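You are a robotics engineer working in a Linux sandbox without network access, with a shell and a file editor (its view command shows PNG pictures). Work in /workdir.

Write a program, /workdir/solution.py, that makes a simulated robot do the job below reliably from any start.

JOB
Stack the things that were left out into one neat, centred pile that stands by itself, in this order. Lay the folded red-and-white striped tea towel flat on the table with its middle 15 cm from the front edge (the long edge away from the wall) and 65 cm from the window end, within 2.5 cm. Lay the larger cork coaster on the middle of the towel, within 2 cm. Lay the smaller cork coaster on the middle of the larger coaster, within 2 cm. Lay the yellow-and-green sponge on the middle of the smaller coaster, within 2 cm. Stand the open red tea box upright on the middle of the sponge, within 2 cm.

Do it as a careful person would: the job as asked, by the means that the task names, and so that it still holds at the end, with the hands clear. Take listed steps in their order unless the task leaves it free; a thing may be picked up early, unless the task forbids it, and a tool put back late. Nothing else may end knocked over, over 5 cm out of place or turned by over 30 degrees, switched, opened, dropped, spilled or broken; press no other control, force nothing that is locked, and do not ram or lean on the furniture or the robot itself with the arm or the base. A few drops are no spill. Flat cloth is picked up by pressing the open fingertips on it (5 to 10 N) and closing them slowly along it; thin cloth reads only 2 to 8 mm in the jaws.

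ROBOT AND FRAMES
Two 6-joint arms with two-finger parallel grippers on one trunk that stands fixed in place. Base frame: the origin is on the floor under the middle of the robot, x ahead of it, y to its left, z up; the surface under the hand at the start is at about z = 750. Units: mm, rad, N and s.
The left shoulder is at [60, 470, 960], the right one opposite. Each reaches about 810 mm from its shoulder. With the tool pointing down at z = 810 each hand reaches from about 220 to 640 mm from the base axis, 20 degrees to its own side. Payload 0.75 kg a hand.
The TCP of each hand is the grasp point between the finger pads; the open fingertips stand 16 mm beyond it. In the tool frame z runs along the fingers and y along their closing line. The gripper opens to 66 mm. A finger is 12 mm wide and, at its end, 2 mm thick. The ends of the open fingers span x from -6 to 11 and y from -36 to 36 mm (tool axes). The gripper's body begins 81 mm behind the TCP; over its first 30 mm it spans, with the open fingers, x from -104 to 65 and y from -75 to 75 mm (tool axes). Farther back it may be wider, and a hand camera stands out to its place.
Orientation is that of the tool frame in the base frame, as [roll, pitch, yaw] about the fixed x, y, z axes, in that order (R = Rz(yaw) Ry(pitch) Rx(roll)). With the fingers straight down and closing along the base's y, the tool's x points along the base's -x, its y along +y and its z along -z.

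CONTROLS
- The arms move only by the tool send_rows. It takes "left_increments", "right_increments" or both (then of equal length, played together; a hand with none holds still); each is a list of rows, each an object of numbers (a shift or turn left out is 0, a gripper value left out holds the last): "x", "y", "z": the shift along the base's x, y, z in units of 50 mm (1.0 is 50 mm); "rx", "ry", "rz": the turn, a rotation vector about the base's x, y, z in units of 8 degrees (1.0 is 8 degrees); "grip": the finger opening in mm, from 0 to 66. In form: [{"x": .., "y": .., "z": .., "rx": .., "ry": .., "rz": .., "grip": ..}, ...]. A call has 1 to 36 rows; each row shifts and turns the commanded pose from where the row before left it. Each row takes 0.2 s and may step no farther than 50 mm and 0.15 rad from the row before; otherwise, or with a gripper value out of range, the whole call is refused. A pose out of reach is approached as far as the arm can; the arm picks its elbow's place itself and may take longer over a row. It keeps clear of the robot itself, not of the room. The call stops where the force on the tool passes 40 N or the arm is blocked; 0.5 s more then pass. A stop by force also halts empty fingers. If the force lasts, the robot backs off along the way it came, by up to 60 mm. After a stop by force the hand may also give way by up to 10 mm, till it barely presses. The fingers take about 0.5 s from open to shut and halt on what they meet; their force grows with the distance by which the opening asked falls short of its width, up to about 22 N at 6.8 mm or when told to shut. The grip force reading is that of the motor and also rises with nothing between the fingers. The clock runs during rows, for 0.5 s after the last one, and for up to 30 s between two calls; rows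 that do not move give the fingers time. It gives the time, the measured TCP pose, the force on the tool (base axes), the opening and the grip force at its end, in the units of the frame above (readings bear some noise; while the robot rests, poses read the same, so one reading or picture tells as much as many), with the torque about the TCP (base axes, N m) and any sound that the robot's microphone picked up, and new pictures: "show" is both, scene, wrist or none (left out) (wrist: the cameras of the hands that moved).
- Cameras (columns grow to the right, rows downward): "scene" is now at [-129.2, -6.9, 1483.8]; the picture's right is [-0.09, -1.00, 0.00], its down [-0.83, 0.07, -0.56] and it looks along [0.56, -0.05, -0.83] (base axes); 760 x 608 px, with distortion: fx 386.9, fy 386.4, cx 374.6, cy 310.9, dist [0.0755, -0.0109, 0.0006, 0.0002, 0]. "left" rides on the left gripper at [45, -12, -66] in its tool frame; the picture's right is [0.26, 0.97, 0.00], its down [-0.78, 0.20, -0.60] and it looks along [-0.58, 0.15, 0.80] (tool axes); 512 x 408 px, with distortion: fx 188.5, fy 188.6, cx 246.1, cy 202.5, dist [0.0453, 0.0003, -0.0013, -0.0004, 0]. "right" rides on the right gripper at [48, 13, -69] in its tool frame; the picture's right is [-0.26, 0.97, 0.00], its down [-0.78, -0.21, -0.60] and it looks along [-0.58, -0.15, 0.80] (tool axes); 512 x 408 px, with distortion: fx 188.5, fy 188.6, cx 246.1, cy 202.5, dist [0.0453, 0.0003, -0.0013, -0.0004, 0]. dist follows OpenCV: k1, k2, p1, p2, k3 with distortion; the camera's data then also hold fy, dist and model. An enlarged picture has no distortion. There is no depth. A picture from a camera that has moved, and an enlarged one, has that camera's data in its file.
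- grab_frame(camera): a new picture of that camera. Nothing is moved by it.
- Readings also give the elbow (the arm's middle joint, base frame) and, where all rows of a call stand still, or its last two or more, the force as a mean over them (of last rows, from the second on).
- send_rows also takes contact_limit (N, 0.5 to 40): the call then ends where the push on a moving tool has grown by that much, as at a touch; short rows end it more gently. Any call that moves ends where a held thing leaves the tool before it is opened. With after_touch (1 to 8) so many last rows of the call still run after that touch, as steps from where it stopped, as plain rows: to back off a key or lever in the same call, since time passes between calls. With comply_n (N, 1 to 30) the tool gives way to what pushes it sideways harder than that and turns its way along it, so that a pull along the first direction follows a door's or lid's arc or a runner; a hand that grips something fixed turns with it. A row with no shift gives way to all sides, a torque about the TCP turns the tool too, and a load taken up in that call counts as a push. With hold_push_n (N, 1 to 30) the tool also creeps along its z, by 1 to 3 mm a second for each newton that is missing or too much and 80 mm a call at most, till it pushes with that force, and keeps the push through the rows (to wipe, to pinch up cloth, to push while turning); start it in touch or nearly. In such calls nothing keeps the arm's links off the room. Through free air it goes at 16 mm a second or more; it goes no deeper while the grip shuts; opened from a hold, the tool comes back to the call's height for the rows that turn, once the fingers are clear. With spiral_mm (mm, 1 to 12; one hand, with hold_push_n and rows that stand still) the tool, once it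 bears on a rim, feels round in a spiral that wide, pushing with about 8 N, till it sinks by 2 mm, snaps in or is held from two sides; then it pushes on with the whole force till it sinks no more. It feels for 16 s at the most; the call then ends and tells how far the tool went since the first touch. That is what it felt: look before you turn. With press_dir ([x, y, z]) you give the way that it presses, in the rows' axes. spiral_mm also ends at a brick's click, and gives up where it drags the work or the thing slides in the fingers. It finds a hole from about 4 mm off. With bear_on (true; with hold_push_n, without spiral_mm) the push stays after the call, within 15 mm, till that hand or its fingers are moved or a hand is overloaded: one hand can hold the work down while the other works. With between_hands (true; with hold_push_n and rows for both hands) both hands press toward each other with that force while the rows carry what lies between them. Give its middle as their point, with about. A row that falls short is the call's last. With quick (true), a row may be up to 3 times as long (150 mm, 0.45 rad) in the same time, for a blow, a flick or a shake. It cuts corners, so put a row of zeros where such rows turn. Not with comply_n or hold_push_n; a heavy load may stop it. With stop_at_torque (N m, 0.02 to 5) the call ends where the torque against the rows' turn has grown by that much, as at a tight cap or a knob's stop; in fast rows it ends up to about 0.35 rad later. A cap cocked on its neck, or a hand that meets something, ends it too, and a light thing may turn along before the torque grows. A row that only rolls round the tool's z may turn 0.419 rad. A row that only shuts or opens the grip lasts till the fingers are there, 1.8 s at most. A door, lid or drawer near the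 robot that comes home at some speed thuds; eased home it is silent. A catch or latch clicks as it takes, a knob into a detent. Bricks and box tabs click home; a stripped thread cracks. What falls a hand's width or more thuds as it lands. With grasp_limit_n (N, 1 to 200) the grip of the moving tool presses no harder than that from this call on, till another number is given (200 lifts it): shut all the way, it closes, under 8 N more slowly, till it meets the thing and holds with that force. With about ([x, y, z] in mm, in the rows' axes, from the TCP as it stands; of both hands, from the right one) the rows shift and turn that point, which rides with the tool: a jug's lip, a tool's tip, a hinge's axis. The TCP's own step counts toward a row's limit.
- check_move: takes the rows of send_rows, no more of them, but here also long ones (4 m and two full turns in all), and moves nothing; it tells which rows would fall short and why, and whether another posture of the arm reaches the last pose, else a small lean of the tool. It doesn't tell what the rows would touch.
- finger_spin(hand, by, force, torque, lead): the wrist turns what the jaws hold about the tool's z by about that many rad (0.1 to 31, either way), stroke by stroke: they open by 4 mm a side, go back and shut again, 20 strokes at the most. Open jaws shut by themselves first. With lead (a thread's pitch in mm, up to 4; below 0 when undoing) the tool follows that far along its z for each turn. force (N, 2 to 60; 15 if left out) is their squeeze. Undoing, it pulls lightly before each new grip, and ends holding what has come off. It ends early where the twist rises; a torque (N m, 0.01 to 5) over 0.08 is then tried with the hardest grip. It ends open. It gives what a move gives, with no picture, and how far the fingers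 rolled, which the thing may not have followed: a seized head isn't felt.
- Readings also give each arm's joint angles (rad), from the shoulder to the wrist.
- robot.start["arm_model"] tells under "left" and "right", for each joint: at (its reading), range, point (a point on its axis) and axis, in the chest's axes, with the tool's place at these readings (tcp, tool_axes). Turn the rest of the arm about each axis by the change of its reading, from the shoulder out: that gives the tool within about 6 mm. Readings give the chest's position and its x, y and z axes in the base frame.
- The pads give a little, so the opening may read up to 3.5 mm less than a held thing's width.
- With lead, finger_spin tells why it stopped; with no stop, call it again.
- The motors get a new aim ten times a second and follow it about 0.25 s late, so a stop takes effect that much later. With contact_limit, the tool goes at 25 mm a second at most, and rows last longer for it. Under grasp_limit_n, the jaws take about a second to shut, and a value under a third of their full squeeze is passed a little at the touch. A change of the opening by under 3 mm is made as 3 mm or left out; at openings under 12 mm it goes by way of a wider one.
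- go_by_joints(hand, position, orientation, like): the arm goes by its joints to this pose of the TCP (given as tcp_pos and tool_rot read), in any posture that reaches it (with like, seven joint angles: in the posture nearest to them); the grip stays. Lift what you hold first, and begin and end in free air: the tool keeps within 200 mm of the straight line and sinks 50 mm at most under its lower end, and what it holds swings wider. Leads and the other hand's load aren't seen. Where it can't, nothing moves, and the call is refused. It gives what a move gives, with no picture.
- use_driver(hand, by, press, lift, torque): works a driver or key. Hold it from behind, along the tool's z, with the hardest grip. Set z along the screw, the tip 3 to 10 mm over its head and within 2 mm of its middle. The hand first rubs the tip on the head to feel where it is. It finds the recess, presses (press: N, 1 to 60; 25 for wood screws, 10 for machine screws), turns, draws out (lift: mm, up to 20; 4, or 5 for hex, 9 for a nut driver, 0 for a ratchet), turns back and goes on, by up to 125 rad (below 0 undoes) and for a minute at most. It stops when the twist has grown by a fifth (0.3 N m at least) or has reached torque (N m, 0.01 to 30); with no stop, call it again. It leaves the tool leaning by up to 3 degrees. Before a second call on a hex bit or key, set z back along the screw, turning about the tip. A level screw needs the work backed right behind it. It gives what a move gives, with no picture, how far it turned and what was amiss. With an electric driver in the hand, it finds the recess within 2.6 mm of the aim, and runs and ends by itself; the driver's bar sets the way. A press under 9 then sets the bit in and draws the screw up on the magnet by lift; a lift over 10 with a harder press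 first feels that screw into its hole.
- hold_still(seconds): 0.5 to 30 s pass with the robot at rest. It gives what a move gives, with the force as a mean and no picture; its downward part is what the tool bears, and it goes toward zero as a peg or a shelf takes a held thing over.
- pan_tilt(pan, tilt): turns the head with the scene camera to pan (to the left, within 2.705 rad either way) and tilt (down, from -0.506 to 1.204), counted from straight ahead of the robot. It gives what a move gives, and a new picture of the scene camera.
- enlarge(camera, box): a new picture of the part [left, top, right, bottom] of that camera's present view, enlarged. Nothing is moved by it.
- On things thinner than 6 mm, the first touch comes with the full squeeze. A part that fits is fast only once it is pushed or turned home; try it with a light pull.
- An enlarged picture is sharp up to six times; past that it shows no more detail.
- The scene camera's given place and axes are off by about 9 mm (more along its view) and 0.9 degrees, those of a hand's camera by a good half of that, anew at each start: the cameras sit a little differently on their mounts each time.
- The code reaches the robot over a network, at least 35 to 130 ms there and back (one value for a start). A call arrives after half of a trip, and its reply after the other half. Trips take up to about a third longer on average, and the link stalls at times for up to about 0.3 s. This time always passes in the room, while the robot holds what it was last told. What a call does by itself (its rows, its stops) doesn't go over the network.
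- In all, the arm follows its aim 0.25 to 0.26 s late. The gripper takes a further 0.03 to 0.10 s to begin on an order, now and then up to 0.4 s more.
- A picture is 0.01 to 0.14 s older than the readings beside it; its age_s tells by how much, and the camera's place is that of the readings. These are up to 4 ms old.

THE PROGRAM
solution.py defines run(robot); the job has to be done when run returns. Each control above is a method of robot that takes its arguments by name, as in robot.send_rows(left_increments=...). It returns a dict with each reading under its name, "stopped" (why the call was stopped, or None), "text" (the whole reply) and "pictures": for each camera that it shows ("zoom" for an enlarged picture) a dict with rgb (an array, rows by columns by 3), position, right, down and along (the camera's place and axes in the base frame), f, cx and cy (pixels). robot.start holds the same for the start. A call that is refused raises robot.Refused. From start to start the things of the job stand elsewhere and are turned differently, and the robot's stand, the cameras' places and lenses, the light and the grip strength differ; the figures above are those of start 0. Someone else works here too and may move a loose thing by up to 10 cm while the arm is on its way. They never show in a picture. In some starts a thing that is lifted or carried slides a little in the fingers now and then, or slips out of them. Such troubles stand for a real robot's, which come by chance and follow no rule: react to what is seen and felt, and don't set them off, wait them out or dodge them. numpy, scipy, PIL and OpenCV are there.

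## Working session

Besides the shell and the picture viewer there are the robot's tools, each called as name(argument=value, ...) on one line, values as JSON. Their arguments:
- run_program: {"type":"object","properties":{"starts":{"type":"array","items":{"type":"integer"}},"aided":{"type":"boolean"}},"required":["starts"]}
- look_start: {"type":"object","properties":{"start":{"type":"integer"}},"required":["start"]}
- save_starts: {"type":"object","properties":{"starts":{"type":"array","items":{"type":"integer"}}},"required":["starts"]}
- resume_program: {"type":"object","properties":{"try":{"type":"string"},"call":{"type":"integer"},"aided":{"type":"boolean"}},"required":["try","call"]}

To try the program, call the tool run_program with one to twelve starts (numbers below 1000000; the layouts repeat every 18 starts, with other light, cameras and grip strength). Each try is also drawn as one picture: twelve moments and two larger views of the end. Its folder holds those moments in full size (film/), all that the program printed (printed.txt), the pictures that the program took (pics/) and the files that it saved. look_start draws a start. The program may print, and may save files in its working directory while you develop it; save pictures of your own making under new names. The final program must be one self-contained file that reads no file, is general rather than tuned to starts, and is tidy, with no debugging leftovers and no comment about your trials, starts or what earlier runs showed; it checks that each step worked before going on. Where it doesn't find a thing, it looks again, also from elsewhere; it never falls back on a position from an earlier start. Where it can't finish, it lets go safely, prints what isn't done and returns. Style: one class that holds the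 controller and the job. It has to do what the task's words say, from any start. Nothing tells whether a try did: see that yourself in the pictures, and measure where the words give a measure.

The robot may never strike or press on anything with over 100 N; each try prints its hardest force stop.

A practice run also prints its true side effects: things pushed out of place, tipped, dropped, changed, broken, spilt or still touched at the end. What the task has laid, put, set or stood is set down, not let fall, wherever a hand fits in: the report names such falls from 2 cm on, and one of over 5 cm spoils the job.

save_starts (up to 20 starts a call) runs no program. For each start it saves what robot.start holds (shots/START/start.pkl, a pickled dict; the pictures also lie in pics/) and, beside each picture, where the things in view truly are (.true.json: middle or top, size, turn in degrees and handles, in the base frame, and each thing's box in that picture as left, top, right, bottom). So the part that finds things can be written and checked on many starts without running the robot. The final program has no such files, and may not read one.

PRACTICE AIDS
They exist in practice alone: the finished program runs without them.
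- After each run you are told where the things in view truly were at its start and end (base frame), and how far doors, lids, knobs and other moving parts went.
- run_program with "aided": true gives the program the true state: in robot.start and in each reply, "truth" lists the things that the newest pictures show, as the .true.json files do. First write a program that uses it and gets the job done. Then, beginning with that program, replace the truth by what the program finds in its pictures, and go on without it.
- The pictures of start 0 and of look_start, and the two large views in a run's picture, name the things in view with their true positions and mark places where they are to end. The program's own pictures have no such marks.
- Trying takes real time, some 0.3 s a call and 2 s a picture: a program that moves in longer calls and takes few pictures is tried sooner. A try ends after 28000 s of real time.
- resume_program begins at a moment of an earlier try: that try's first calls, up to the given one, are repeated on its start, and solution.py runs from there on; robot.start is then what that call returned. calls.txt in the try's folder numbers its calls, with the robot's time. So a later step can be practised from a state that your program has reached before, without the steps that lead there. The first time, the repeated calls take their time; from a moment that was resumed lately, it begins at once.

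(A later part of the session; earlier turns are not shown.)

run_program(starts=[18,21,25,26,28,30,32,33,35], aided=true)

```text
start 18: the program ran to its end; ended at 51 s after 43 calls; force stops 0; side effects: none; picture: runs/010_start18/film.png
truly, at the start (base frame, mm): folded tea towel middle [289.0, 324.0, 758.0], turned 66.0 degrees; table top [580.0, 150.0, 750.0], turned -90.0 degrees; coaster middle [500.0, -100.0, 848.0], turned -90.0 degrees; coaster middle [550.0, 70.0, 853.0], turned -90.0 degrees; sponge middle [575.0, 260.0, 766.0]; tea box middle [395.0, -156.0, 789.0], turned -90.0 degrees; mug middle [510.0, -82.0, 797.0], turned 90.0 degrees; milk jug middle [568.0, 70.0, 800.0], turned 0.0 degrees; blue ice cream ball middle [563.0, -220.0, 779.0], turned -10.0 degrees; green ice cream ball middle [581.0, -188.0, 779.0], turned -50.0 degrees; blue ice cream ball middle [580.0, -208.0, 767.0], turned 110.0 degrees; green ice cream ball middle [578.0, -233.0, 767.0], turned 150.0 degrees; green ice cream ball middle [618.0, -188.0, 779.0], turned -90.0 degrees; mug middle [520.0, 445.0, 797.0], turned 110.0 degrees; small bowl middle [600.0, -220.0, 773.0], turned -90.0 degrees; green ice cream ball middle [600.0, -220.0, 767.0], turned -90.0 degrees
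truly, at the end (base frame, mm): folded tea towel middle [289.0, 324.0, 758.0], turned 66.0 degrees; table top [580.0, 150.0, 750.0], turned -90.0 degrees; coaster middle [500.0, -100.0, 848.0], turned -90.0 degrees; coaster middle [550.0, 70.0, 853.0], turned -90.0 degrees; sponge middle [575.0, 260.0, 766.0]; tea box middle [428.0, -196.0, 789.0], turned -89.0 degrees; mug middle [510.0, -82.0, 797.0], turned 90.0 degrees; blue ice cream ball middle [563.0, -220.0, 779.0], turned -10.0 degrees; green ice cream ball middle [581.0, -188.0, 779.0], turned -50.0 degrees; blue ice cream ball middle [580.0, -208.0, 767.0], turned 110.0 degrees; green ice cream ball middle [578.0, -233.0, 767.0], turned 150.0 degrees; green ice cream ball middle [600.0, -195.0, 767.0], turned 70.0 degrees; small bowl middle [600.0, -220.0, 773.0], turned -90.0 degrees; green ice cream ball middle [618.0, -188.0, 779.0], turned -90.0 degrees; green ice cream ball middle [600.0, -220.0, 767.0], turned -90.0 degrees; green ice cream ball middle [599.0, -245.0, 767.0], turned -50.0 degrees
truly, parts that move: window handle turns from 0 (shut) to 90 (open) degrees: 0 at the start, 0 to 0 on the way, 0 at the end
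lean 0 0

start 21: the program ran to its end; ended at 49 s after 43 calls; force stops 0; side effects: none; picture: runs/010_start21/film.png
truly, at the start (base frame, mm): folded tea towel middle [375.0, 234.0, 758.0], turned -168.0 degrees; table top [630.0, 150.0, 750.0], turned -90.0 degrees; coaster middle [550.0, -100.0, 848.0], turned -90.0 degrees; coaster middle [600.0, 70.0, 853.0], turned -90.0 degrees; sponge middle [616.0, 193.0, 766.0]; tea box middle [370.0, -247.0, 789.0], turned -90.0 degrees; mug middle [560.0, -82.0, 797.0], turned 90.0 degrees; blue ice cream ball middle [613.0, -220.0, 779.0], turned -10.0 degrees; green ice cream ball middle [631.0, -188.0, 779.0], turned -50.0 degrees; blue ice cream ball middle [630.0, -208.0, 767.0], turned 110.0 degrees; green ice cream ball middle [628.0, -233.0, 767.0], turned 150.0 degrees; small bowl middle [650.0, -220.0, 773.0], turned -90.0 degrees; green ice cream ball middle [650.0, -221.0, 767.0], turned -90.0 degrees; green ice cream ball middle [668.0, -188.0, 779.0], turned -90.0 degrees; green ice cream ball middle [649.0, -245.0, 767.0], turned -50.0 degrees; green ice cream ball middle [668.0, -252.0, 779.0], turned -170.0 degrees
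truly, at the end (base frame, mm): folded tea towel middle [375.0, 234.0, 758.0], turned -168.0 degrees; table top [630.0, 150.0, 750.0], turned -90.0 degrees; coaster middle [550.0, -100.0, 848.0], turned -90.0 degrees; coaster middle [600.0, 70.0, 853.0], turned -90.0 degrees; sponge middle [616.0, 193.0, 766.0]; tea box middle [370.0, -247.0, 789.0], turned -90.0 degrees; blue ice cream ball middle [613.0, -220.0, 779.0], turned -10.0 degrees; mug middle [560.0, -82.0, 797.0], turned 90.0 degrees; green ice cream ball middle [628.0, -233.0, 767.0], turned 150.0 degrees; green ice cream ball middle [631.0, -188.0, 779.0], turned -50.0 degrees; blue ice cream ball middle [630.0, -208.0, 767.0], turned 110.0 degrees; green ice cream ball middle [649.0, -245.0, 767.0], turned -50.0 degrees; small bowl middle [650.0, -220.0, 773.0], turned -90.0 degrees; green ice cream ball middle [650.0, -221.0, 767.0], turned -90.0 degrees; green ice cream ball middle [650.0, -195.0, 767.0], turned 70.0 degrees; green ice cream ball middle [668.0, -252.0, 779.0], turned -170.0 degrees
truly, parts that move: window handle turns from 0 (shut) to 90 (open) degrees: 0 at the start, 0 to 0 on the way, 0 at the end
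lean 25 2

start 25: the program ran to its end; ended at 55 s after 43 calls; force stops 0; side effects: none; picture: runs/010_start25/film.png
truly, at the start (base frame, mm): folded tea towel middle [370.0, 250.0, 758.0], turned -90.0 degrees; table top [630.0, 150.0, 750.0], turned -90.0 degrees; coaster middle [550.0, -100.0, 848.0], turned -90.0 degrees; coaster middle [600.0, 70.0, 853.0], turned -90.0 degrees; sponge middle [593.0, 177.0, 766.0]; tea box middle [421.0, -113.0, 789.0], turned -90.0 degrees; mug middle [560.0, -82.0, 797.0], turned 90.0 degrees; mug middle [570.0, 445.0, 797.0], turned 110.0 degrees; blue ice cream ball middle [613.0, -220.0, 779.0], turned -10.0 degrees; green ice cream ball middle [631.0, -188.0, 779.0], turned -50.0 degrees; milk jug middle [618.0, 70.0, 800.0], turned 0.0 degrees; blue ice cream ball middle [630.0, -208.0, 767.0], turned 110.0 degrees; small bowl middle [650.0, -220.0, 773.0], turned -90.0 degrees; green ice cream ball middle [650.0, -221.0, 767.0], turned -90.0 degrees; green ice cream ball middle [668.0, -188.0, 779.0], turned -90.0 degrees; green ice cream ball middle [649.0, -245.0, 767.0], turned -50.0 degrees
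truly, at the end (base frame, mm): folded tea towel middle [370.0, 250.0, 758.0], turned -90.0 degrees; table top [630.0, 150.0, 750.0], turned -90.0 degrees; coaster middle [550.0, -100.0, 848.0], turned -90.0 degrees; coaster middle [600.0, 70.0, 853.0], turned -90.0 degrees; sponge middle [593.0, 177.0, 766.0]; tea box middle [421.0, -113.0, 789.0], turned -90.0 degrees; mug middle [560.0, -82.0, 797.0], turned 90.0 degrees; blue ice cream ball middle [613.0, -220.0, 779.0], turned -10.0 degrees; green ice cream ball middle [631.0, -188.0, 779.0], turned -50.0 degrees; blue ice cream ball middle [630.0, -208.0, 767.0], turned 110.0 degrees; green ice cream ball middle [628.0, -233.0, 767.0], turned 150.0 degrees; green ice cream ball middle [650.0, -195.0, 767.0], turned 70.0 degrees; green ice cream ball middle [668.0, -188.0, 779.0], turned -90.0 degrees; small bowl middle [650.0, -220.0, 773.0], turned -90.0 degrees; green ice cream ball middle [650.0, -221.0, 767.0], turned -90.0 degrees; milk jug middle [618.0, 70.0, 800.0], turned 0.0 degrees
truly, parts that move: window handle turns from 0 (shut) to 90 (open) degrees: 0 at the start, 0 to 0 on the way, 0 at the end
lean 20 0

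start 26: the program ran to its end; ended at 52 s after 43 calls; force stops 0; side effects: none; picture: runs/010_start26/film.png
truly, at the start (base frame, mm): folded tea towel middle [312.0, 232.0, 758.0], turned -93.0 degrees; table top [630.0, 150.0, 750.0], turned -90.0 degrees; coaster middle [550.0, -100.0, 848.0], turned -90.0 degrees; coaster middle [600.0, 70.0, 853.0], turned -90.0 degrees; sponge middle [468.0, 344.0, 766.0]; tea box middle [299.0, -278.0, 789.0], turned -90.0 degrees; mug middle [560.0, -82.0, 797.0], turned 90.0 degrees; blue ice cream ball middle [613.0, -220.0, 779.0], turned -10.0 degrees; green ice cream ball middle [631.0, -188.0, 779.0], turned -50.0 degrees; milk jug middle [618.0, 70.0, 800.0], turned 0.0 degrees; blue ice cream ball middle [630.0, -208.0, 767.0], turned 110.0 degrees; mug middle [570.0, 445.0, 797.0], turned 110.0 degrees; small bowl middle [650.0, -220.0, 773.0], turned -90.0 degrees; green ice cream ball middle [668.0, -188.0, 779.0], turned -90.0 degrees; green ice cream ball middle [650.0, -221.0, 767.0], turned -90.0 degrees; green ice cream ball middle [649.0, -245.0, 767.0], turned -50.0 degrees
truly, at the end (base frame, mm): folded tea towel middle [312.0, 232.0, 758.0], turned -93.0 degrees; table top [630.0, 150.0, 750.0], turned -90.0 degrees; coaster middle [550.0, -100.0, 848.0], turned -90.0 degrees; coaster middle [600.0, 70.0, 853.0], turned -90.0 degrees; sponge middle [468.0, 344.0, 766.0]; tea box middle [299.0, -278.0, 789.0], turned -90.0 degrees; blue ice cream ball middle [613.0, -220.0, 779.0], turned -10.0 degrees; mug middle [560.0, -82.0, 797.0], turned 90.0 degrees; green ice cream ball middle [628.0, -233.0, 767.0], turned 150.0 degrees; green ice cream ball middle [631.0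, -188.0, 779.0], turned -50.0 degrees; blue ice cream ball middle [630.0, -208.0, 767.0], turned 110.0 degrees; mug middle [570.0, 445.0, 797.0], turned 110.0 degrees; green ice cream ball middle [649.0, -245.0, 767.0], turned -50.0 degrees; small bowl middle [650.0, -220.0, 773.0], turned -90.0 degrees; cocoa biscuit middle [605.0, -459.0, 761.0], turned -90.0 degrees; green ice cream ball middle [650.0, -221.0, 767.0], turned -90.0 degrees
truly, parts that move: kitchen scale tare button slides from 0 (shut) to 2 (open) mm: -0 at the start, -0 to -0 on the way, -0 at the end
lean 0 0

start 28: the program ran to its end; ended at 49 s after 43 calls; force stops 0; side effects: none; picture: runs/010_start28/film.png
truly, at the start (base frame, mm): folded tea towel middle [402.0, 191.0, 758.0], turned 7.0 degrees; table top [680.0, 150.0, 750.0], turned -90.0 degrees; coaster middle [600.0, -100.0, 848.0], turned -90.0 degrees; coaster middle [650.0, 70.0, 853.0], turned -90.0 degrees; sponge middle [647.0, 310.0, 766.0]; tea box middle [454.0, -124.0, 789.0], turned -90.0 degrees; mug middle [610.0, -82.0, 797.0], turned 90.0 degrees; mug middle [620.0, 445.0, 797.0], turned 110.0 degrees; milk jug middle [668.0, 70.0, 800.0], turned 0.0 degrees; blue ice cream ball middle [663.0, -220.0, 779.0], turned -10.0 degrees; green ice cream ball middle [681.0, -188.0, 779.0], turned -50.0 degrees; small bowl middle [700.0, -220.0, 773.0], turned -90.0 degrees; green ice cream ball middle [718.0, -188.0, 779.0], turned -90.0 degrees; green ice cream ball middle [700.0, -220.0, 767.0], turned -90.0 degrees; green ice cream ball middle [699.0, -245.0, 767.0], turned -50.0 degrees
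truly, at the end (base frame, mm): folded tea towel middle [402.0, 191.0, 758.0], turned 7.0 degrees; table top [680.0, 150.0, 750.0], turned -90.0 degrees; coaster middle [600.0, -100.0, 848.0], turned -90.0 degrees; coaster middle [650.0, 70.0, 853.0], turned -90.0 degrees; sponge middle [647.0, 310.0, 766.0]; tea box middle [454.0, -124.0, 789.0], turned -90.0 degrees; mug middle [610.0, -82.0, 797.0], turned 90.0 degrees; green ice cream ball middle [681.0, -188.0, 779.0], turned -50.0 degrees; green ice cream ball middle [700.0, -195.0, 767.0], turned 70.0 degrees; small bowl middle [700.0, -220.0, 773.0], turned -90.0 degrees; green ice cream ball middle [718.0, -188.0, 779.0], turned -90.0 degrees; milk jug middle [668.0, 70.0, 800.0], turned 0.0 degrees; green ice cream ball middle [721.0, -208.0, 767.0], turned 30.0 degrees; teaspoon middle [710.0, -335.0, 757.0], turned 6.0 degrees; mug middle [620.0, 445.0, 797.0], turned 110.0 degrees; cocoa biscuit middle [655.0, -459.0, 761.0], turned -90.0 degrees
truly, parts that move: syrup pump slides from 0 (shut) to 13 (open) mm: -0 at the start, -0 to -0 on the way, -0 at the end
lean 5 6

start 30: the program ran to its end; ended at 50 s after 43 calls; force stops 0; side effects: none; picture: runs/010_start30/film.png
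truly, at the start (base frame, mm): folded tea towel middle [353.0, 177.0, 758.0], turned -66.0 degrees; table top [580.0, 150.0, 750.0], turned -90.0 degrees; coaster middle [500.0, -100.0, 848.0], turned -90.0 degrees; coaster middle [550.0, 70.0, 853.0], turned -90.0 degrees; sponge middle [541.0, 196.0, 766.0]; tea box middle [269.0, -250.0, 789.0], turned -90.0 degrees; mug middle [510.0, -82.0, 797.0], turned 90.0 degrees; milk jug middle [568.0, 70.0, 800.0], turned 0.0 degrees; blue ice cream ball middle [563.0, -220.0, 779.0], turned -10.0 degrees; green ice cream ball middle [581.0, -188.0, 779.0], turned -50.0 degrees; blue ice cream ball middle [580.0, -208.0, 767.0], turned 110.0 degrees; green ice cream ball middle [578.0, -233.0, 767.0], turned 150.0 degrees; green ice cream ball middle [600.0, -195.0, 767.0], turned 70.0 degrees; small bowl middle [600.0, -220.0, 773.0], turned -90.0 degrees; green ice cream ball middle [618.0, -188.0, 779.0], turned -90.0 degrees; green ice cream ball middle [600.0, -220.0, 767.0], turned -90.0 degrees
truly, at the end (base frame, mm): folded tea towel middle [353.0, 177.0, 758.0], turned -66.0 degrees; table top [580.0, 150.0, 750.0], turned -90.0 degrees; coaster middle [500.0, -100.0, 848.0], turned -90.0 degrees; coaster middle [550.0, 70.0, 853.0], turned -90.0 degrees; sponge middle [541.0, 196.0, 766.0]; tea box middle [269.0, -250.0, 789.0], turned -90.0 degrees; mug middle [510.0, -82.0, 797.0], turned 90.0 degrees; blue ice cream ball middle [563.0, -220.0, 779.0], turned -10.0 degrees; mug middle [520.0, 445.0, 797.0], turned 110.0 degrees; green ice cream ball middle [578.0, -233.0, 767.0], turned 150.0 degrees; green ice cream ball middle [581.0, -188.0, 779.0], turned -50.0 degrees; blue ice cream ball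 middle [580.0, -208.0, 767.0], turned 110.0 degrees; paper straw middle [523.0, 631.0, 858.0], turned -84.0 degrees; tall glass middle [540.0, 550.0, 825.0], turned -90.0 degrees; paper straw middle [535.0, 635.0, 858.0], turned -50.0 degrees; green ice cream ball middle [599.0, -245.0, 767.0], turned -50.0 degrees
lean 0 0

start 32: the program ran to its end; ended at 50 s after 43 calls; force stops 0; side effects: none; picture: runs/010_start32/film.png
truly, at the start (base frame, mm): folded tea towel middle [411.0, 143.0, 758.0], turned -120.0 degrees; table top [630.0, 150.0, 750.0], turned -90.0 degrees; coaster middle [550.0, -100.0, 848.0], turned -90.0 degrees; coaster middle [600.0, 70.0, 853.0], turned -90.0 degrees; sponge middle [601.0, 173.0, 766.0]; tea box middle [348.0, -162.0, 789.0], turned -90.0 degrees; mug middle [560.0, -82.0, 797.0], turned 90.0 degrees; milk jug middle [618.0, 70.0, 800.0], turned 0.0 degrees
truly, at the end (base frame, mm): folded tea towel middle [411.0, 143.0, 758.0], turned -120.0 degrees; table top [630.0, 150.0, 750.0], turned -90.0 degrees; coaster middle [550.0, -100.0, 848.0], turned -90.0 degrees; coaster middle [600.0, 70.0, 853.0], turned -90.0 degrees; sponge middle [601.0, 173.0, 766.0]; tea box middle [314.0, -202.0, 789.0], turned -90.0 degrees; mug middle [560.0, -82.0, 797.0], turned 90.0 degrees; blue ice cream ball middle [613.0, -220.0, 779.0], turned -10.0 degrees; green ice cream ball middle [631.0, -188.0, 779.0], turned -50.0 degrees; blue ice cream ball middle [630.0, -208.0, 767.0], turned 110.0 degrees; green ice cream ball middle [628.0, -233.0, 767.0], turned 150.0 degrees; small bowl middle [650.0, -220.0, 773.0], turned -90.0 degrees; green ice cream ball middle [650.0, -220.0, 767.0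], turned -90.0 degrees; green ice cream ball middle [649.0, -245.0, 767.0], turned -50.0 degrees; green ice cream ball middle [668.0, -188.0, 779.0], turned -90.0 degrees; green ice cream ball middle [668.0, -252.0, 779.0], turned -170.0 degrees
truly, parts that move: window handle turns from 0 (shut) to 90 (open) degrees: 0 at the start, 0 to 0 on the way, 0 at the end
lean 25 0

start 33: the program ran to its end; ended at 51 s after 43 calls; force stops 0; side effects: none; picture: runs/010_start33/film.png
truly, at the start (base frame, mm): folded tea towel middle [378.0, 381.0, 758.0], turned 174.0 degrees; table top [680.0, 150.0, 750.0], turned -90.0 degrees; coaster middle [600.0, -100.0, 848.0], turned -90.0 degrees; coaster middle [650.0, 70.0, 853.0], turned -90.0 degrees; sponge middle [558.0, 227.0, 766.0]; tea box middle [349.0, -275.0, 789.0], turned -90.0 degrees; mug middle [610.0, -82.0, 797.0], turned 90.0 degrees; mug middle [620.0, 445.0, 797.0], turned 110.0 degrees; blue ice cream ball middle [663.0, -220.0, 779.0], turned -10.0 degrees; milk jug middle [668.0, 70.0, 800.0], turned 0.0 degrees; green ice cream ball middle [681.0, -188.0, 779.0], turned -50.0 degrees; small bowl middle [700.0, -220.0, 773.0], turned -90.0 degrees; green ice cream ball middle [700.0, -220.0, 767.0], turned -90.0 degrees; green ice cream ball middle [718.0, -188.0, 779.0], turned -90.0 degrees; green ice cream ball middle [699.0, -245.0, 767.0], turned -50.0 degrees
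truly, at the end (base frame, mm): folded tea towel middle [378.0, 381.0, 758.0], turned 174.0 degrees; table top [680.0, 150.0, 750.0], turned -90.0 degrees; coaster middle [600.0, -100.0, 848.0], turned -90.0 degrees; coaster middle [650.0, 70.0, 853.0], turned -90.0 degrees; sponge middle [558.0, 227.0, 766.0]; tea box middle [349.0, -275.0, 789.0], turned -90.0 degrees; blue ice cream ball middle [663.0, -220.0, 779.0], turned -10.0 degrees; mug middle [610.0, -82.0, 797.0], turned 90.0 degrees; green ice cream ball middle [678.0, -233.0, 767.0], turned 150.0 degrees; green ice cream ball middle [681.0, -188.0, 779.0], turned -50.0 degrees; blue ice cream ball middle [680.0, -208.0, 767.0], turned 110.0 degrees; green ice cream ball middle [699.0, -245.0, 767.0], turned -50.0 degrees; small bowl middle [700.0, -220.0, 773.0], turned -90.0 degrees; green ice cream ball middle [700.0, -220.0, 767.0], turned -90.0 degrees; green ice cream ball middle [718.0, -252.0, 779.0], turned -170.0 degrees; blue ice cream ball middle [721.0, -232.0, 767.0], turned -10.0 degrees
truly, parts that move: window handle turns from 0 (shut) to 90 (open) degrees: 0 at the start, 0 to 0 on the way, 0 at the end; kitchen scale tare button slides from 0 (shut) to 2 (open) mm: -0 at the start, -0 to -0 on the way, -0 at the end
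lean 0 0

start 35: the program ran to its end; ended at 51 s after 43 calls; force stops 0; side effects: none; picture: runs/010_start35/film.png
truly, at the start (base frame, mm): folded tea towel middle [373.0, 235.0, 758.0], turned -69.0 degrees; table top [630.0, 150.0, 750.0], turned -90.0 degrees; coaster middle [550.0, -100.0, 848.0], turned -90.0 degrees; coaster middle [600.0, 70.0, 853.0], turned -90.0 degrees; sponge middle [617.0, 277.0, 766.0]; tea box middle [280.0, -247.0, 789.0], turned -90.0 degrees; mug middle [560.0, -82.0, 797.0], turned 90.0 degrees; blue ice cream ball middle [613.0, -220.0, 779.0], turned -10.0 degrees; green ice cream ball middle [631.0, -188.0, 779.0], turned -50.0 degrees; blue ice cream ball middle [630.0, -208.0, 767.0], turned 110.0 degrees; green ice cream ball middle [628.0, -233.0, 767.0], turned 150.0 degrees; small bowl middle [650.0, -220.0, 773.0], turned -90.0 degrees; green ice cream ball middle [650.0, -221.0, 767.0], turned -90.0 degrees; green ice cream ball middle [668.0, -188.0, 779.0], turned -90.0 degrees; green ice cream ball middle [649.0, -245.0, 767.0], turned -50.0 degrees; green ice cream ball middle [671.0, -208.0, 767.0], turned 30.0 degrees
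truly, at the end (base frame, mm): folded tea towel middle [373.0, 235.0, 758.0], turned -69.0 degrees; table top [630.0, 150.0, 750.0], turned -90.0 degrees; coaster middle [550.0, -100.0, 848.0], turned -90.0 degrees; coaster middle [600.0, 70.0, 853.0], turned -90.0 degrees; sponge middle [617.0, 277.0, 766.0]; tea box middle [280.0, -247.0, 789.0], turned -90.0 degrees; mug middle [560.0, -82.0, 797.0], turned 90.0 degrees; blue ice cream ball middle [613.0, -220.0, 779.0], turned -10.0 degrees; mug middle [570.0, 445.0, 797.0], turned 110.0 degrees; green ice cream ball middle [631.0, -188.0, 779.0], turned -50.0 degrees; blue ice cream ball middle [630.0, -208.0, 767.0], turned 110.0 degrees; tall glass middle [590.0, 550.0, 825.0], turned -90.0 degrees; paper straw middle [545.0, 680.0, 858.0], turned 145.0 degrees; green ice cream ball middle [649.0, -245.0, 767.0], turned -50.0 degrees; small bowl middle [650.0, -220.0, 773.0], turned -90.0 degrees; green ice cream ball middle [650.0, -221.0, 767.0], turned -90.0 degrees
truly, parts that move: syrup pump slides from 0 (shut) to 13 (open) mm: -0 at the start, -0 to -0 on the way, -0 at the end
lean 10 0
```

```bash
cd /workdir; ls; ls dev runs; cat dev/core.py
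```

```text
dev
pics
runs
shots
solution.py
start0
dev:
__pycache__
base.py
core.py
lag.py
sheet.py

runs:
002_start0
003_start15
004_start0
005_start3
006_start4
007_start1
008_start0
008_start10
008_start2
008_start5
008_start9
009_start1
010_start18
010_start21
010_start25
010_start26
010_start28
010_start30
010_start32
010_start33
010_start35
import numpy as np, pickle, cv2
from scipy.spatial.transform import Rotation
np.set_printoptions(precision=1, suppress=True, linewidth=200)
D=np.radians
UP=np.array([0.,0,1])
SIDE={'left':-1,'right':1}
UPPER_ARM,UPPER_BEND,FOREARM,HAND=305.85,0.19595,300.,199.7
TOOL_AXES=np.array([[0,0,1],[0,1,0],[-1,0,0.]])
LIMITS=np.array([[-3.0,3.0],[-1.78,1.19],[0.4,3.05],[-3.0,3.0],[-1.8,2.15],[-3.0,3.0]])
def turn(v): return cv2.Rodrigues(np.asarray(v,float))[0]
def turn_of(R): return Rotation.from_matrix(R).as_rotvec()
def rx(a): c,s=np.cos(a),np.sin(a); return np.array([[1,0,0],[0,c,-s],[0,s,c]])
def ry(a): c,s=np.cos(a),np.sin(a); return np.array([[c,0,s],[0,1,0],[-s,0,c]])
def rz(a): c,s=np.cos(a),np.sin(a); return np.array([[c,-s,0],[s,c,0],[0,0,1]])
def tool(az,pitch,roll=0.): return rz(az)@ry(pitch)@rx(roll)@TOOL_AXES
class Core:
    def __init__(self,robot):
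        self.robot=robot; self.now=dict(robot.start); self.log=[]; self.truth=robot.start.get('truth')
        self.aim={h:self.pose(h) for h in SIDE}; self.trim={h:np.zeros((2,6)) for h in SIDE}
        self.scene=robot.start['pictures']['scene']; self.pics=[]
    def pose(self,h): return np.array(self.now[h+'_tcp_pos'],float),Rotation.from_euler('xyz',self.now[h+'_tool_rot']).as_matrix()
    def joints(self,h): return np.delete(self.now[h+'_joint angles'],2)
    def call(self,name,tag='',**kw):
        r=getattr(self.robot,name)(**kw); self.now.update(r)
        if r.get('pictures'):
            self.truth=r.get('truth')
            for c,p in r['pictures'].items():
                self.pics.append(dict(p,cam=kw.get('camera',c),tag=tag,truth=self.truth,state={k:v for k,v in self.now.items() if k not in('pictures','text','truth','arm_model')}))
        if r.get('stopped'): print('  STOP',r['stopped'])
        return r
    def chain(self,h,q):
        s=SIDE[h]; S=np.array([60,-470*s,960.]); A=rz(s*q[0]); E=S+A@ry(q[1]+UPPER_BEND)[:,2]*UPPER_ARM
        F=A@ry(q[1]+q[2]-np.pi/2); W=E+F[:,0]*FOREARM; R=F@rx(s*q[3])@ry(q[4])@rx(s*q[5])@TOOL_AXES
        return S,E,W,R
    def fk(self,h,q):
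        _,_,W,R=self.chain(h,q); return W+HAND*R[:,2],R
    def ik(self,h,p,R,near):
        s=SIDE[h]; w=p-HAND*R[:,2]-[60,-470*s,960.]; yaw=np.arctan2(w[1],w[0]); d=np.linalg.norm(w)
        if not 60<d<UPPER_ARM+FOREARM-.2: return None
        el=np.arcsin(w[2]/d); a=np.arccos((UPPER_ARM**2+d*d-FOREARM**2)/(2*UPPER_ARM*d)); b=np.arccos((FOREARM**2+d*d-UPPER_ARM**2)/(2*FOREARM*d))
        lean=np.pi/2-el-a-UPPER_BEND; dip=b-el; G=(rz(yaw)@ry(dip)).T@R@TOOL_AXES.T
        out=[np.array([s*yaw,lean,dip-lean+np.pi/2,s*np.arctan2(k*G[1,0],-k*G[2,0]),k*np.arccos(np.clip(G[0,0],-1,1)),s*np.arctan2(k*G[0,1],k*G[0,2])]) for k in(1,-1)]
        return min(out,key=lambda q:abs(q[3]-near[3]))
    def lags(self,h,q):
        S,E,W,R=self.chain(h,q); out=np.array([np.cos(SIDE[h]*q[0]),np.sin(SIDE[h]*q[0]),0])
        load=9.81e-3*((E-S)/2+.9*((E+W)/2-S)+.9*(W+80*R[:,2]-S))@out
        return D([[.15,.53-.093*load,.15,.2,.13,.2],[-.18,-.72-.237*load,-.9,-.2,-.38,-.2]])+self.trim[h]
    def rows(self,h,poses):
        out=[]; p0,R0=self.aim[h]
        for p,R in poses:
            d,w=p-p0,turn_of(R@R0.T); n=int(max(np.linalg.norm(d)/48,np.linalg.norm(w)/.145))+1
            out+=[dict(zip(('x','y','z','rx','ry','rz'),map(float,np.r_[d/50,w/D(8)]/n))) for _ in range(n)]; p0,R0=p,R
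        return out
    def move(self,h,p=None,R=None,grip=None,step=20,n=None,free=True,hold=1,**kw):
        p0,R0=self.pose(h); q=self.ik(h,p0,R0,self.joints(h)); q0=q
        p=p0 if p is None else np.array(p,float); R=R0 if R is None else R; w=turn_of(R@R0.T)
        n=n or int(max(np.linalg.norm(p-p0)/step,np.linalg.norm(w)/.1))+1
        lag=self.ik(h,*self.aim[h],q)-q; poses=[]; way=np.zeros(6); mark=q.copy()
        for i in range(1,n+1):
            qn=self.ik(h,p0+(p-p0)*i/n,turn(w*i/n)@R0,q); lg=self.lags(h,qn)
            moved=np.abs(qn-mark)>D(.06); way=np.where(moved,np.sign(qn-mark),way); mark=np.where(moved,qn,mark)
            new=np.where(way>0,lg[0],np.where(way<0,lg[1],lag))
            if i==1 and np.abs(new-lag).max()>D(.8): poses.append(self.fk(h,q+new))
            lag=new; q=qn; poses.append(self.fk(h,q+lag))
        rows=self.rows(h,poses)
        if grip is not None:
            g0=self.now[h+'_opening']
            for i,r in enumerate(rows): r['grip']=float(np.clip(g0+(grip-g0)*(i+1)/len(rows),0,66))
        rows+=[{}]*hold
        for i in range(0,len(rows),36):
            r=self.call('send_rows',**{h+'_increments':rows[i:i+36]},**kw)
            if r['stopped']: self.aim[h]=self.pose(h); return r
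        self.aim[h]=poses[-1]
        if free:
            miss=q-self.ik(h,*self.pose(h),q); miss[[3,5]]*=abs(np.sin(q[4]))
            self.trim[h]=np.clip(self.trim[h]+.8*miss*np.array([way>0,way<0]),-D(.8),D(.8))
        return r
    def settle(self,h,p,R,tol=1.5,**kw):
        self.move(h,p,R,**kw); errs=[]
        for _ in range(4):
            e=np.linalg.norm(self.pose(h)[0]-p); errs.append(round(e,1))
            if e<tol: break
            self.move(h,p,R)
        print('   settle',errs,end=' '); self.say(h,p)
    def jump(self,h,p,R,flip=0.):
        p=np.array(p,float); q=self.ik(h,p,R,[0,0,0,flip,0,0]); lg=self.lags(h,q); qc=q+np.where(q>self.joints(h),lg[0],lg[1]); pc,Rc=self.fk(h,qc)
        r=self.call('go_by_joints',hand=h,position=pc.tolist(),orientation=Rotation.from_matrix(Rc).as_euler('xyz').tolist(),like=np.insert(qc,2,0).tolist())
        self.aim[h]=(pc,Rc); self.say(h,p)
    def grip(self,h,g,n=6,hold=2,**kw):
        g0=self.now[h+'_opening']
        r=self.call('send_rows',**{h+'_increments':[{'grip':float(np.clip(g0+(g-g0)*(i+1)/n,0,66))} for i in range(n)]+[{}]*hold},**kw); self.say(h); return r
    def say(self,h,p=None):
        a=self.pose(h)[0]
        print(h[0],'at',a,'' if p is None else a-p,'F',self.now[h+'_wrist_force'],'op',self.now[h+'_opening'],self.now[h+'_grasp_force'],np.degrees(self.joints(h)).round().astype(int))
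    def thing(self,name,near=None):
        c=[t for t in self.truth if t['name']==name]
        return None if not c else c[0] if near is None else min(c,key=lambda t:np.linalg.norm(np.array(t['centre'][:2])-near[:2]))
    def tell(self,name,near=None):
        t=self.thing(name,near); print('     >',name,t and [t.get(k) for k in('centre','yaw','tilt','foot_top_z','corners') if k in t])
    def zoom(self,p,w=170,tag=''):
        c=self.scene; d=np.array(p)-c['position']; x,y=d@c['right']/(d@c['along']),d@c['down']/(d@c['along']); k=1+c['dist'][0]*(x*x+y*y)
        u,v=np.clip(c['cx']+c['f']*x*k,w/2,760-w/2),np.clip(c['cy']+c['f']*y*k,w*.4,608-w*.4)
        return self.call('enlarge',tag,camera='scene',box=[int(u-w/2),int(v-w*.4),int(u+w/2),int(v+w*.4)])
    def snap(self,c,tag=''): return self.call('grab_frame',tag,camera=c)
    def save(self): pickle.dump(self.pics,open('pics.pkl','wb'))
```

```bash
cd /workdir; cat runs/009_start1/solution.py; echo ------; cat solution.py; cat dev/sheet.py
```

```text
import sys; sys.path.insert(0,'/workdir/dev')
from core import *
TIP=np.array([2.5,0,16])
def run(robot):
    b=Core(robot)
    try: job(b)
    finally: b.save()
def job(b):
    x0=b.thing('table')['top'][0]-380; goal=np.array([x0+150,50.,767])
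    def park(h): b.jump(h,[320,-430*SIDE[h],1070],tool(0,D(90)))
    park('right'); park('left'); b.snap('scene','survey'); h='left'
    c=np.array(b.thing('folded tea towel')['centre']); sp=np.array(b.thing('sponge')['centre']); bx=np.array(b.thing('tea box')['centre'])
    co=[np.array(b.thing('coaster',np.array([x0+300,y]))['centre']) for y in(-100,70)]
    b.zoom(c,tag='towel')
    R=tool(D(-40),D(90)); b.move(h,[c[0],c[1],920],R,step=30); b.snap(h,'towel'); b.move(h,[c[0],c[1],790],R); b.say(h)
    b.call('send_rows',left_increments=[{}]*6,hold_push_n=6); b.say(h)
    d=goal-b.pose(h)[0]
    b.call('send_rows',left_increments=[{'x':d[0]/50/20,'y':d[1]/50/20}]*20+[{}]*2,hold_push_n=6); b.say(h)
    b.aim[h]=(b.aim[h][0]+[d[0],d[1],0],b.aim[h][1]); b.aim[h][0][2]=b.pose(h)[0][2]-18
    b.move(h,b.pose(h)[0]+[0,0,150],free=False); b.say(h); b.snap(h,'towel'); b.tell('folded tea towel')
    top=767
    for k,c in enumerate(co):
        az=D((-66,-45)[k]); R=tool(az,D(20),D(-90)); u=np.array([np.cos(az),np.sin(az),0])
        p=c-u*41+[0,0,1]-R@TIP
        b.jump(h,p-u*60+[0,0,90],R)
        b.settle(h,p-u*50,R,tol=3); b.snap(h,'coaster50')
        b.settle(h,p-u*18,R,step=10); b.snap(h,'coaster18')
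        b.settle(h,p,R,step=6); b.snap(h,'coaster0'); b.zoom(c)
        b.grip(h,0,n=14); b.zoom(c); b.tell('coaster',c)
        b.move(h,p+[0,0,50]-u*10,R,step=8); b.say(h); b.snap(h,'held'); b.zoom(c); b.tell('coaster',c)
        az=D(-50); R=tool(az,D(24),D(-90)); u=np.array([np.cos(az),np.sin(az),0])
        p=np.array([goal[0],goal[1],top+3])+u*44-R[:,2]*91-R@TIP
        b.move(h,p+[0,0,70],R,step=15); b.snap(h,'place70'); b.settle(h,p+[0,0,15],R,step=10); b.snap(h,'place15'); b.zoom(goal); b.tell('coaster',goal)
        b.move(h,p,R,step=5,free=False); b.say(h,p); b.zoom(goal); b.tell('coaster',goal)
        b.move(h,p+u*6,R,grip=60,n=15,free=False); b.say(h); b.snap(h,'opened'); b.zoom(goal); b.tell('coaster',goal)
        b.move(h,p-u*25+[0,0,3],R,step=5,free=False); b.say(h); b.zoom(goal); b.tell('coaster',goal)
        b.move(h,p-u*40+[0,0,150],R,grip=66); top+=6
    for pitch in range(90,50,-2):
        az=np.arctan2(sp[1]-470,sp[0]-60); R=turn(np.array([np.sin(az),-np.cos(az),0])*D(90-pitch))@tool(D(-90),D(90)); p=sp+[0,0,-8]-R@TIP
        q=b.ik(h,p+[0,0,40],R,np.zeros(6))
        if q is not None and q[2]>D(35): break
    print('pitch',pitch)
    b.jump(h,p-R[:,2]*130,R); b.snap(h,'sponge130'); b.settle(h,p-R[:,2]*60,R); b.snap(h,'sponge60'); b.settle(h,p-R[:,2]*34,R,step=8); b.snap(h,'sponge34')
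    b.move(h,p,R,step=5,free=False); b.say(h,p); b.snap(h,'sponge0'); b.zoom(sp); b.tell('sponge')
    b.grip(h,0,n=1,hold=6,grasp_limit_n=5); b.move(h,p-R[:,2]*110,R,step=10); b.say(h); b.snap(h,'held'); b.zoom(sp); b.tell('sponge')
    p=p-sp+[goal[0],goal[1],779+16]
    b.move(h,p+[0,0,90],R); b.settle(h,p+[0,0,20],R); b.snap(h,'place20'); b.move(h,p,R,step=4,free=False); b.zoom(goal); b.tell('sponge')
    b.grip(h,66); b.move(h,p-R[:,2]*120,R,step=8); park(h); b.zoom(goal,tag='pile'); b.tell('sponge')
    h='right'; R=tool(D(90),D(90)); p=np.array([bx[0]-28,bx[1],828-22])-R@TIP
    b.zoom(bx,tag='box')
    b.jump(h,p+[0,0,140],R); b.snap(h,'box140'); b.settle(h,p+[0,0,70],R,grip=34); b.snap(h,'box70'); b.settle(h,p+[0,0,35],R); b.snap(h,'box35')
    b.move(h,p,R,step=6,free=False); b.say(h,p); b.snap(h,'box0'); b.grip(h,0,n=1,hold=7,grasp_limit_n=10); b.zoom(bx); b.tell('tea box')
    b.move(h,p+[0,0,110],R,step=10); b.say(h,p); b.snap(h,'held'); b.zoom(bx+[0,0,100]); b.tell('tea box')
    p=p-bx+[goal[0],goal[1],811+39]
    b.move(h,p+[0,0,50],R,step=15); b.settle(h,p+[0,0,15],R); b.snap(h,'place15'); b.zoom(goal+[0,0,70]); b.tell('tea box'); b.move(h,p-[0,0,2],R,step=4,free=False)
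    b.grip(h,30); b.move(h,p+[0,0,100],R,step=8); park(h); b.zoom(goal+[0,0,60],tag='pile'); b.tell('tea box'); b.tell('sponge')
------
import sys; sys.path.insert(0,'/workdir/dev')
from core import *
TIP=np.array([2.5,0,16])
def run(robot):
    b=Core(robot); b.say=lambda *a:None
    try: job(b)
    finally: b.save()
def job(b):
    x0=b.thing('table')['top'][0]-380
    def park(h): b.jump(h,[320,-430*SIDE[h],1070],tool(0,D(90)))
    park('right'); park('left'); b.snap('scene','start'); b.scene=b.call('pan_tilt','survey',pan=-0.1,tilt=0.85)['pictures']['scene']; h='left'
    c=np.array(b.thing('folded tea towel')['centre']); sp=np.array(b.thing('sponge')['centre']); bx=np.array(b.thing('tea box')['centre'])
    co=[np.array([x0+300,-100,848.]),np.array([x0+350,70,853.])]
    b.zoom(c,150,tag='towel'); b.zoom((co[0]+co[1])/2,170,tag='coasters'); b.zoom(sp,130,tag='sponge'); b.zoom(bx,130,tag='box')
    R=tool(D(-90),D(90)); b.jump(h,[c[0],c[1],930],R); b.snap(h,'towel')
    b.move(h,[x0+130,40,860],R); b.snap(h,'finger'); b.grip(h,30,n=2); b.snap(h,'finger'); b.grip(h,66,n=2); b.move(h,[x0+130,60,960],R)
    for k,c in enumerate(co):
        az=D((-62,-45)[k]); R=tool(az,D(20),D(-90)); u=np.array([np.cos(az),np.sin(az),0])
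        p=c-u*41+[0,0,1]-R@TIP
        b.jump(h,p-u*60+[0,0,100],R)
        b.move(h,p-u*50+[0,0,45],R); b.snap(h,'coasterA')
        b.move(h,p-u*25+[0,0,5],R,step=10); b.snap(h,'coasterB')
        b.move(h,p-u*60+[0,0,10],R); b.move(h,p-u*60+[0,0,120],R)
    best=None
    for a in range(0,26,5):
      for e in range(0,25,2):
        R=ry(-D(e))@rx(-D(a))@tool(D(-90),D(90)); p=sp+[0,0,-8]-R@TIP
        q=b.ik(h,p+[0,0,110],R,np.zeros(6))
        if q is not None and q[2]>D(32) and (best is None or a+3*e<best[0]): best=(a+3*e,R,p,a,e)
    _,R,p,a,e=best; print('lean',a,e)
    b.jump(h,p+[0,0,110],R); b.snap(h,'spongeA'); b.move(h,p+[0,0,40],R); b.snap(h,'spongeB'); b.move(h,p+[0,0,110],R); park(h)
    h='right'; R=tool(D(90),D(65),D(180)); p=np.array([bx[0]+28,bx[1],828-22])-R@TIP
    b.jump(h,p+[0,0,120],R); b.snap(h,'boxA'); b.move(h,p+[0,0,45],R); b.snap(h,'boxB');  b.grip(h,30,n=2); b.snap(h,'finger'); b.move(h,p+[0,0,150],R)
import sys
from PIL import Image, ImageDraw
def sheet(out, files, cols=2, w=760):
    ims=[]
    for f in files:
        im=Image.open(f).convert('RGB'); h=int(im.height*w/im.width); im=im.resize((w,h),Image.LANCZOS)
        ImageDraw.Draw(im).text((4,4),'/'.join(f.split('/')[-3::2]),fill=(255,255,0)); ims.append(im)
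    h=max(i.height for i in ims); rows=(len(ims)+cols-1)//cols
    W=Image.new('RGB',(w*cols,h*rows))
    for k,im in enumerate(ims): W.paste(im,((k%cols)*w,(k//cols)*h))
    W.save(out)
if __name__=='__main__':
    sheet('/workdir/pics/s.png', sys.argv[3:], int(sys.argv[1]), int(sys.argv[2]))
```

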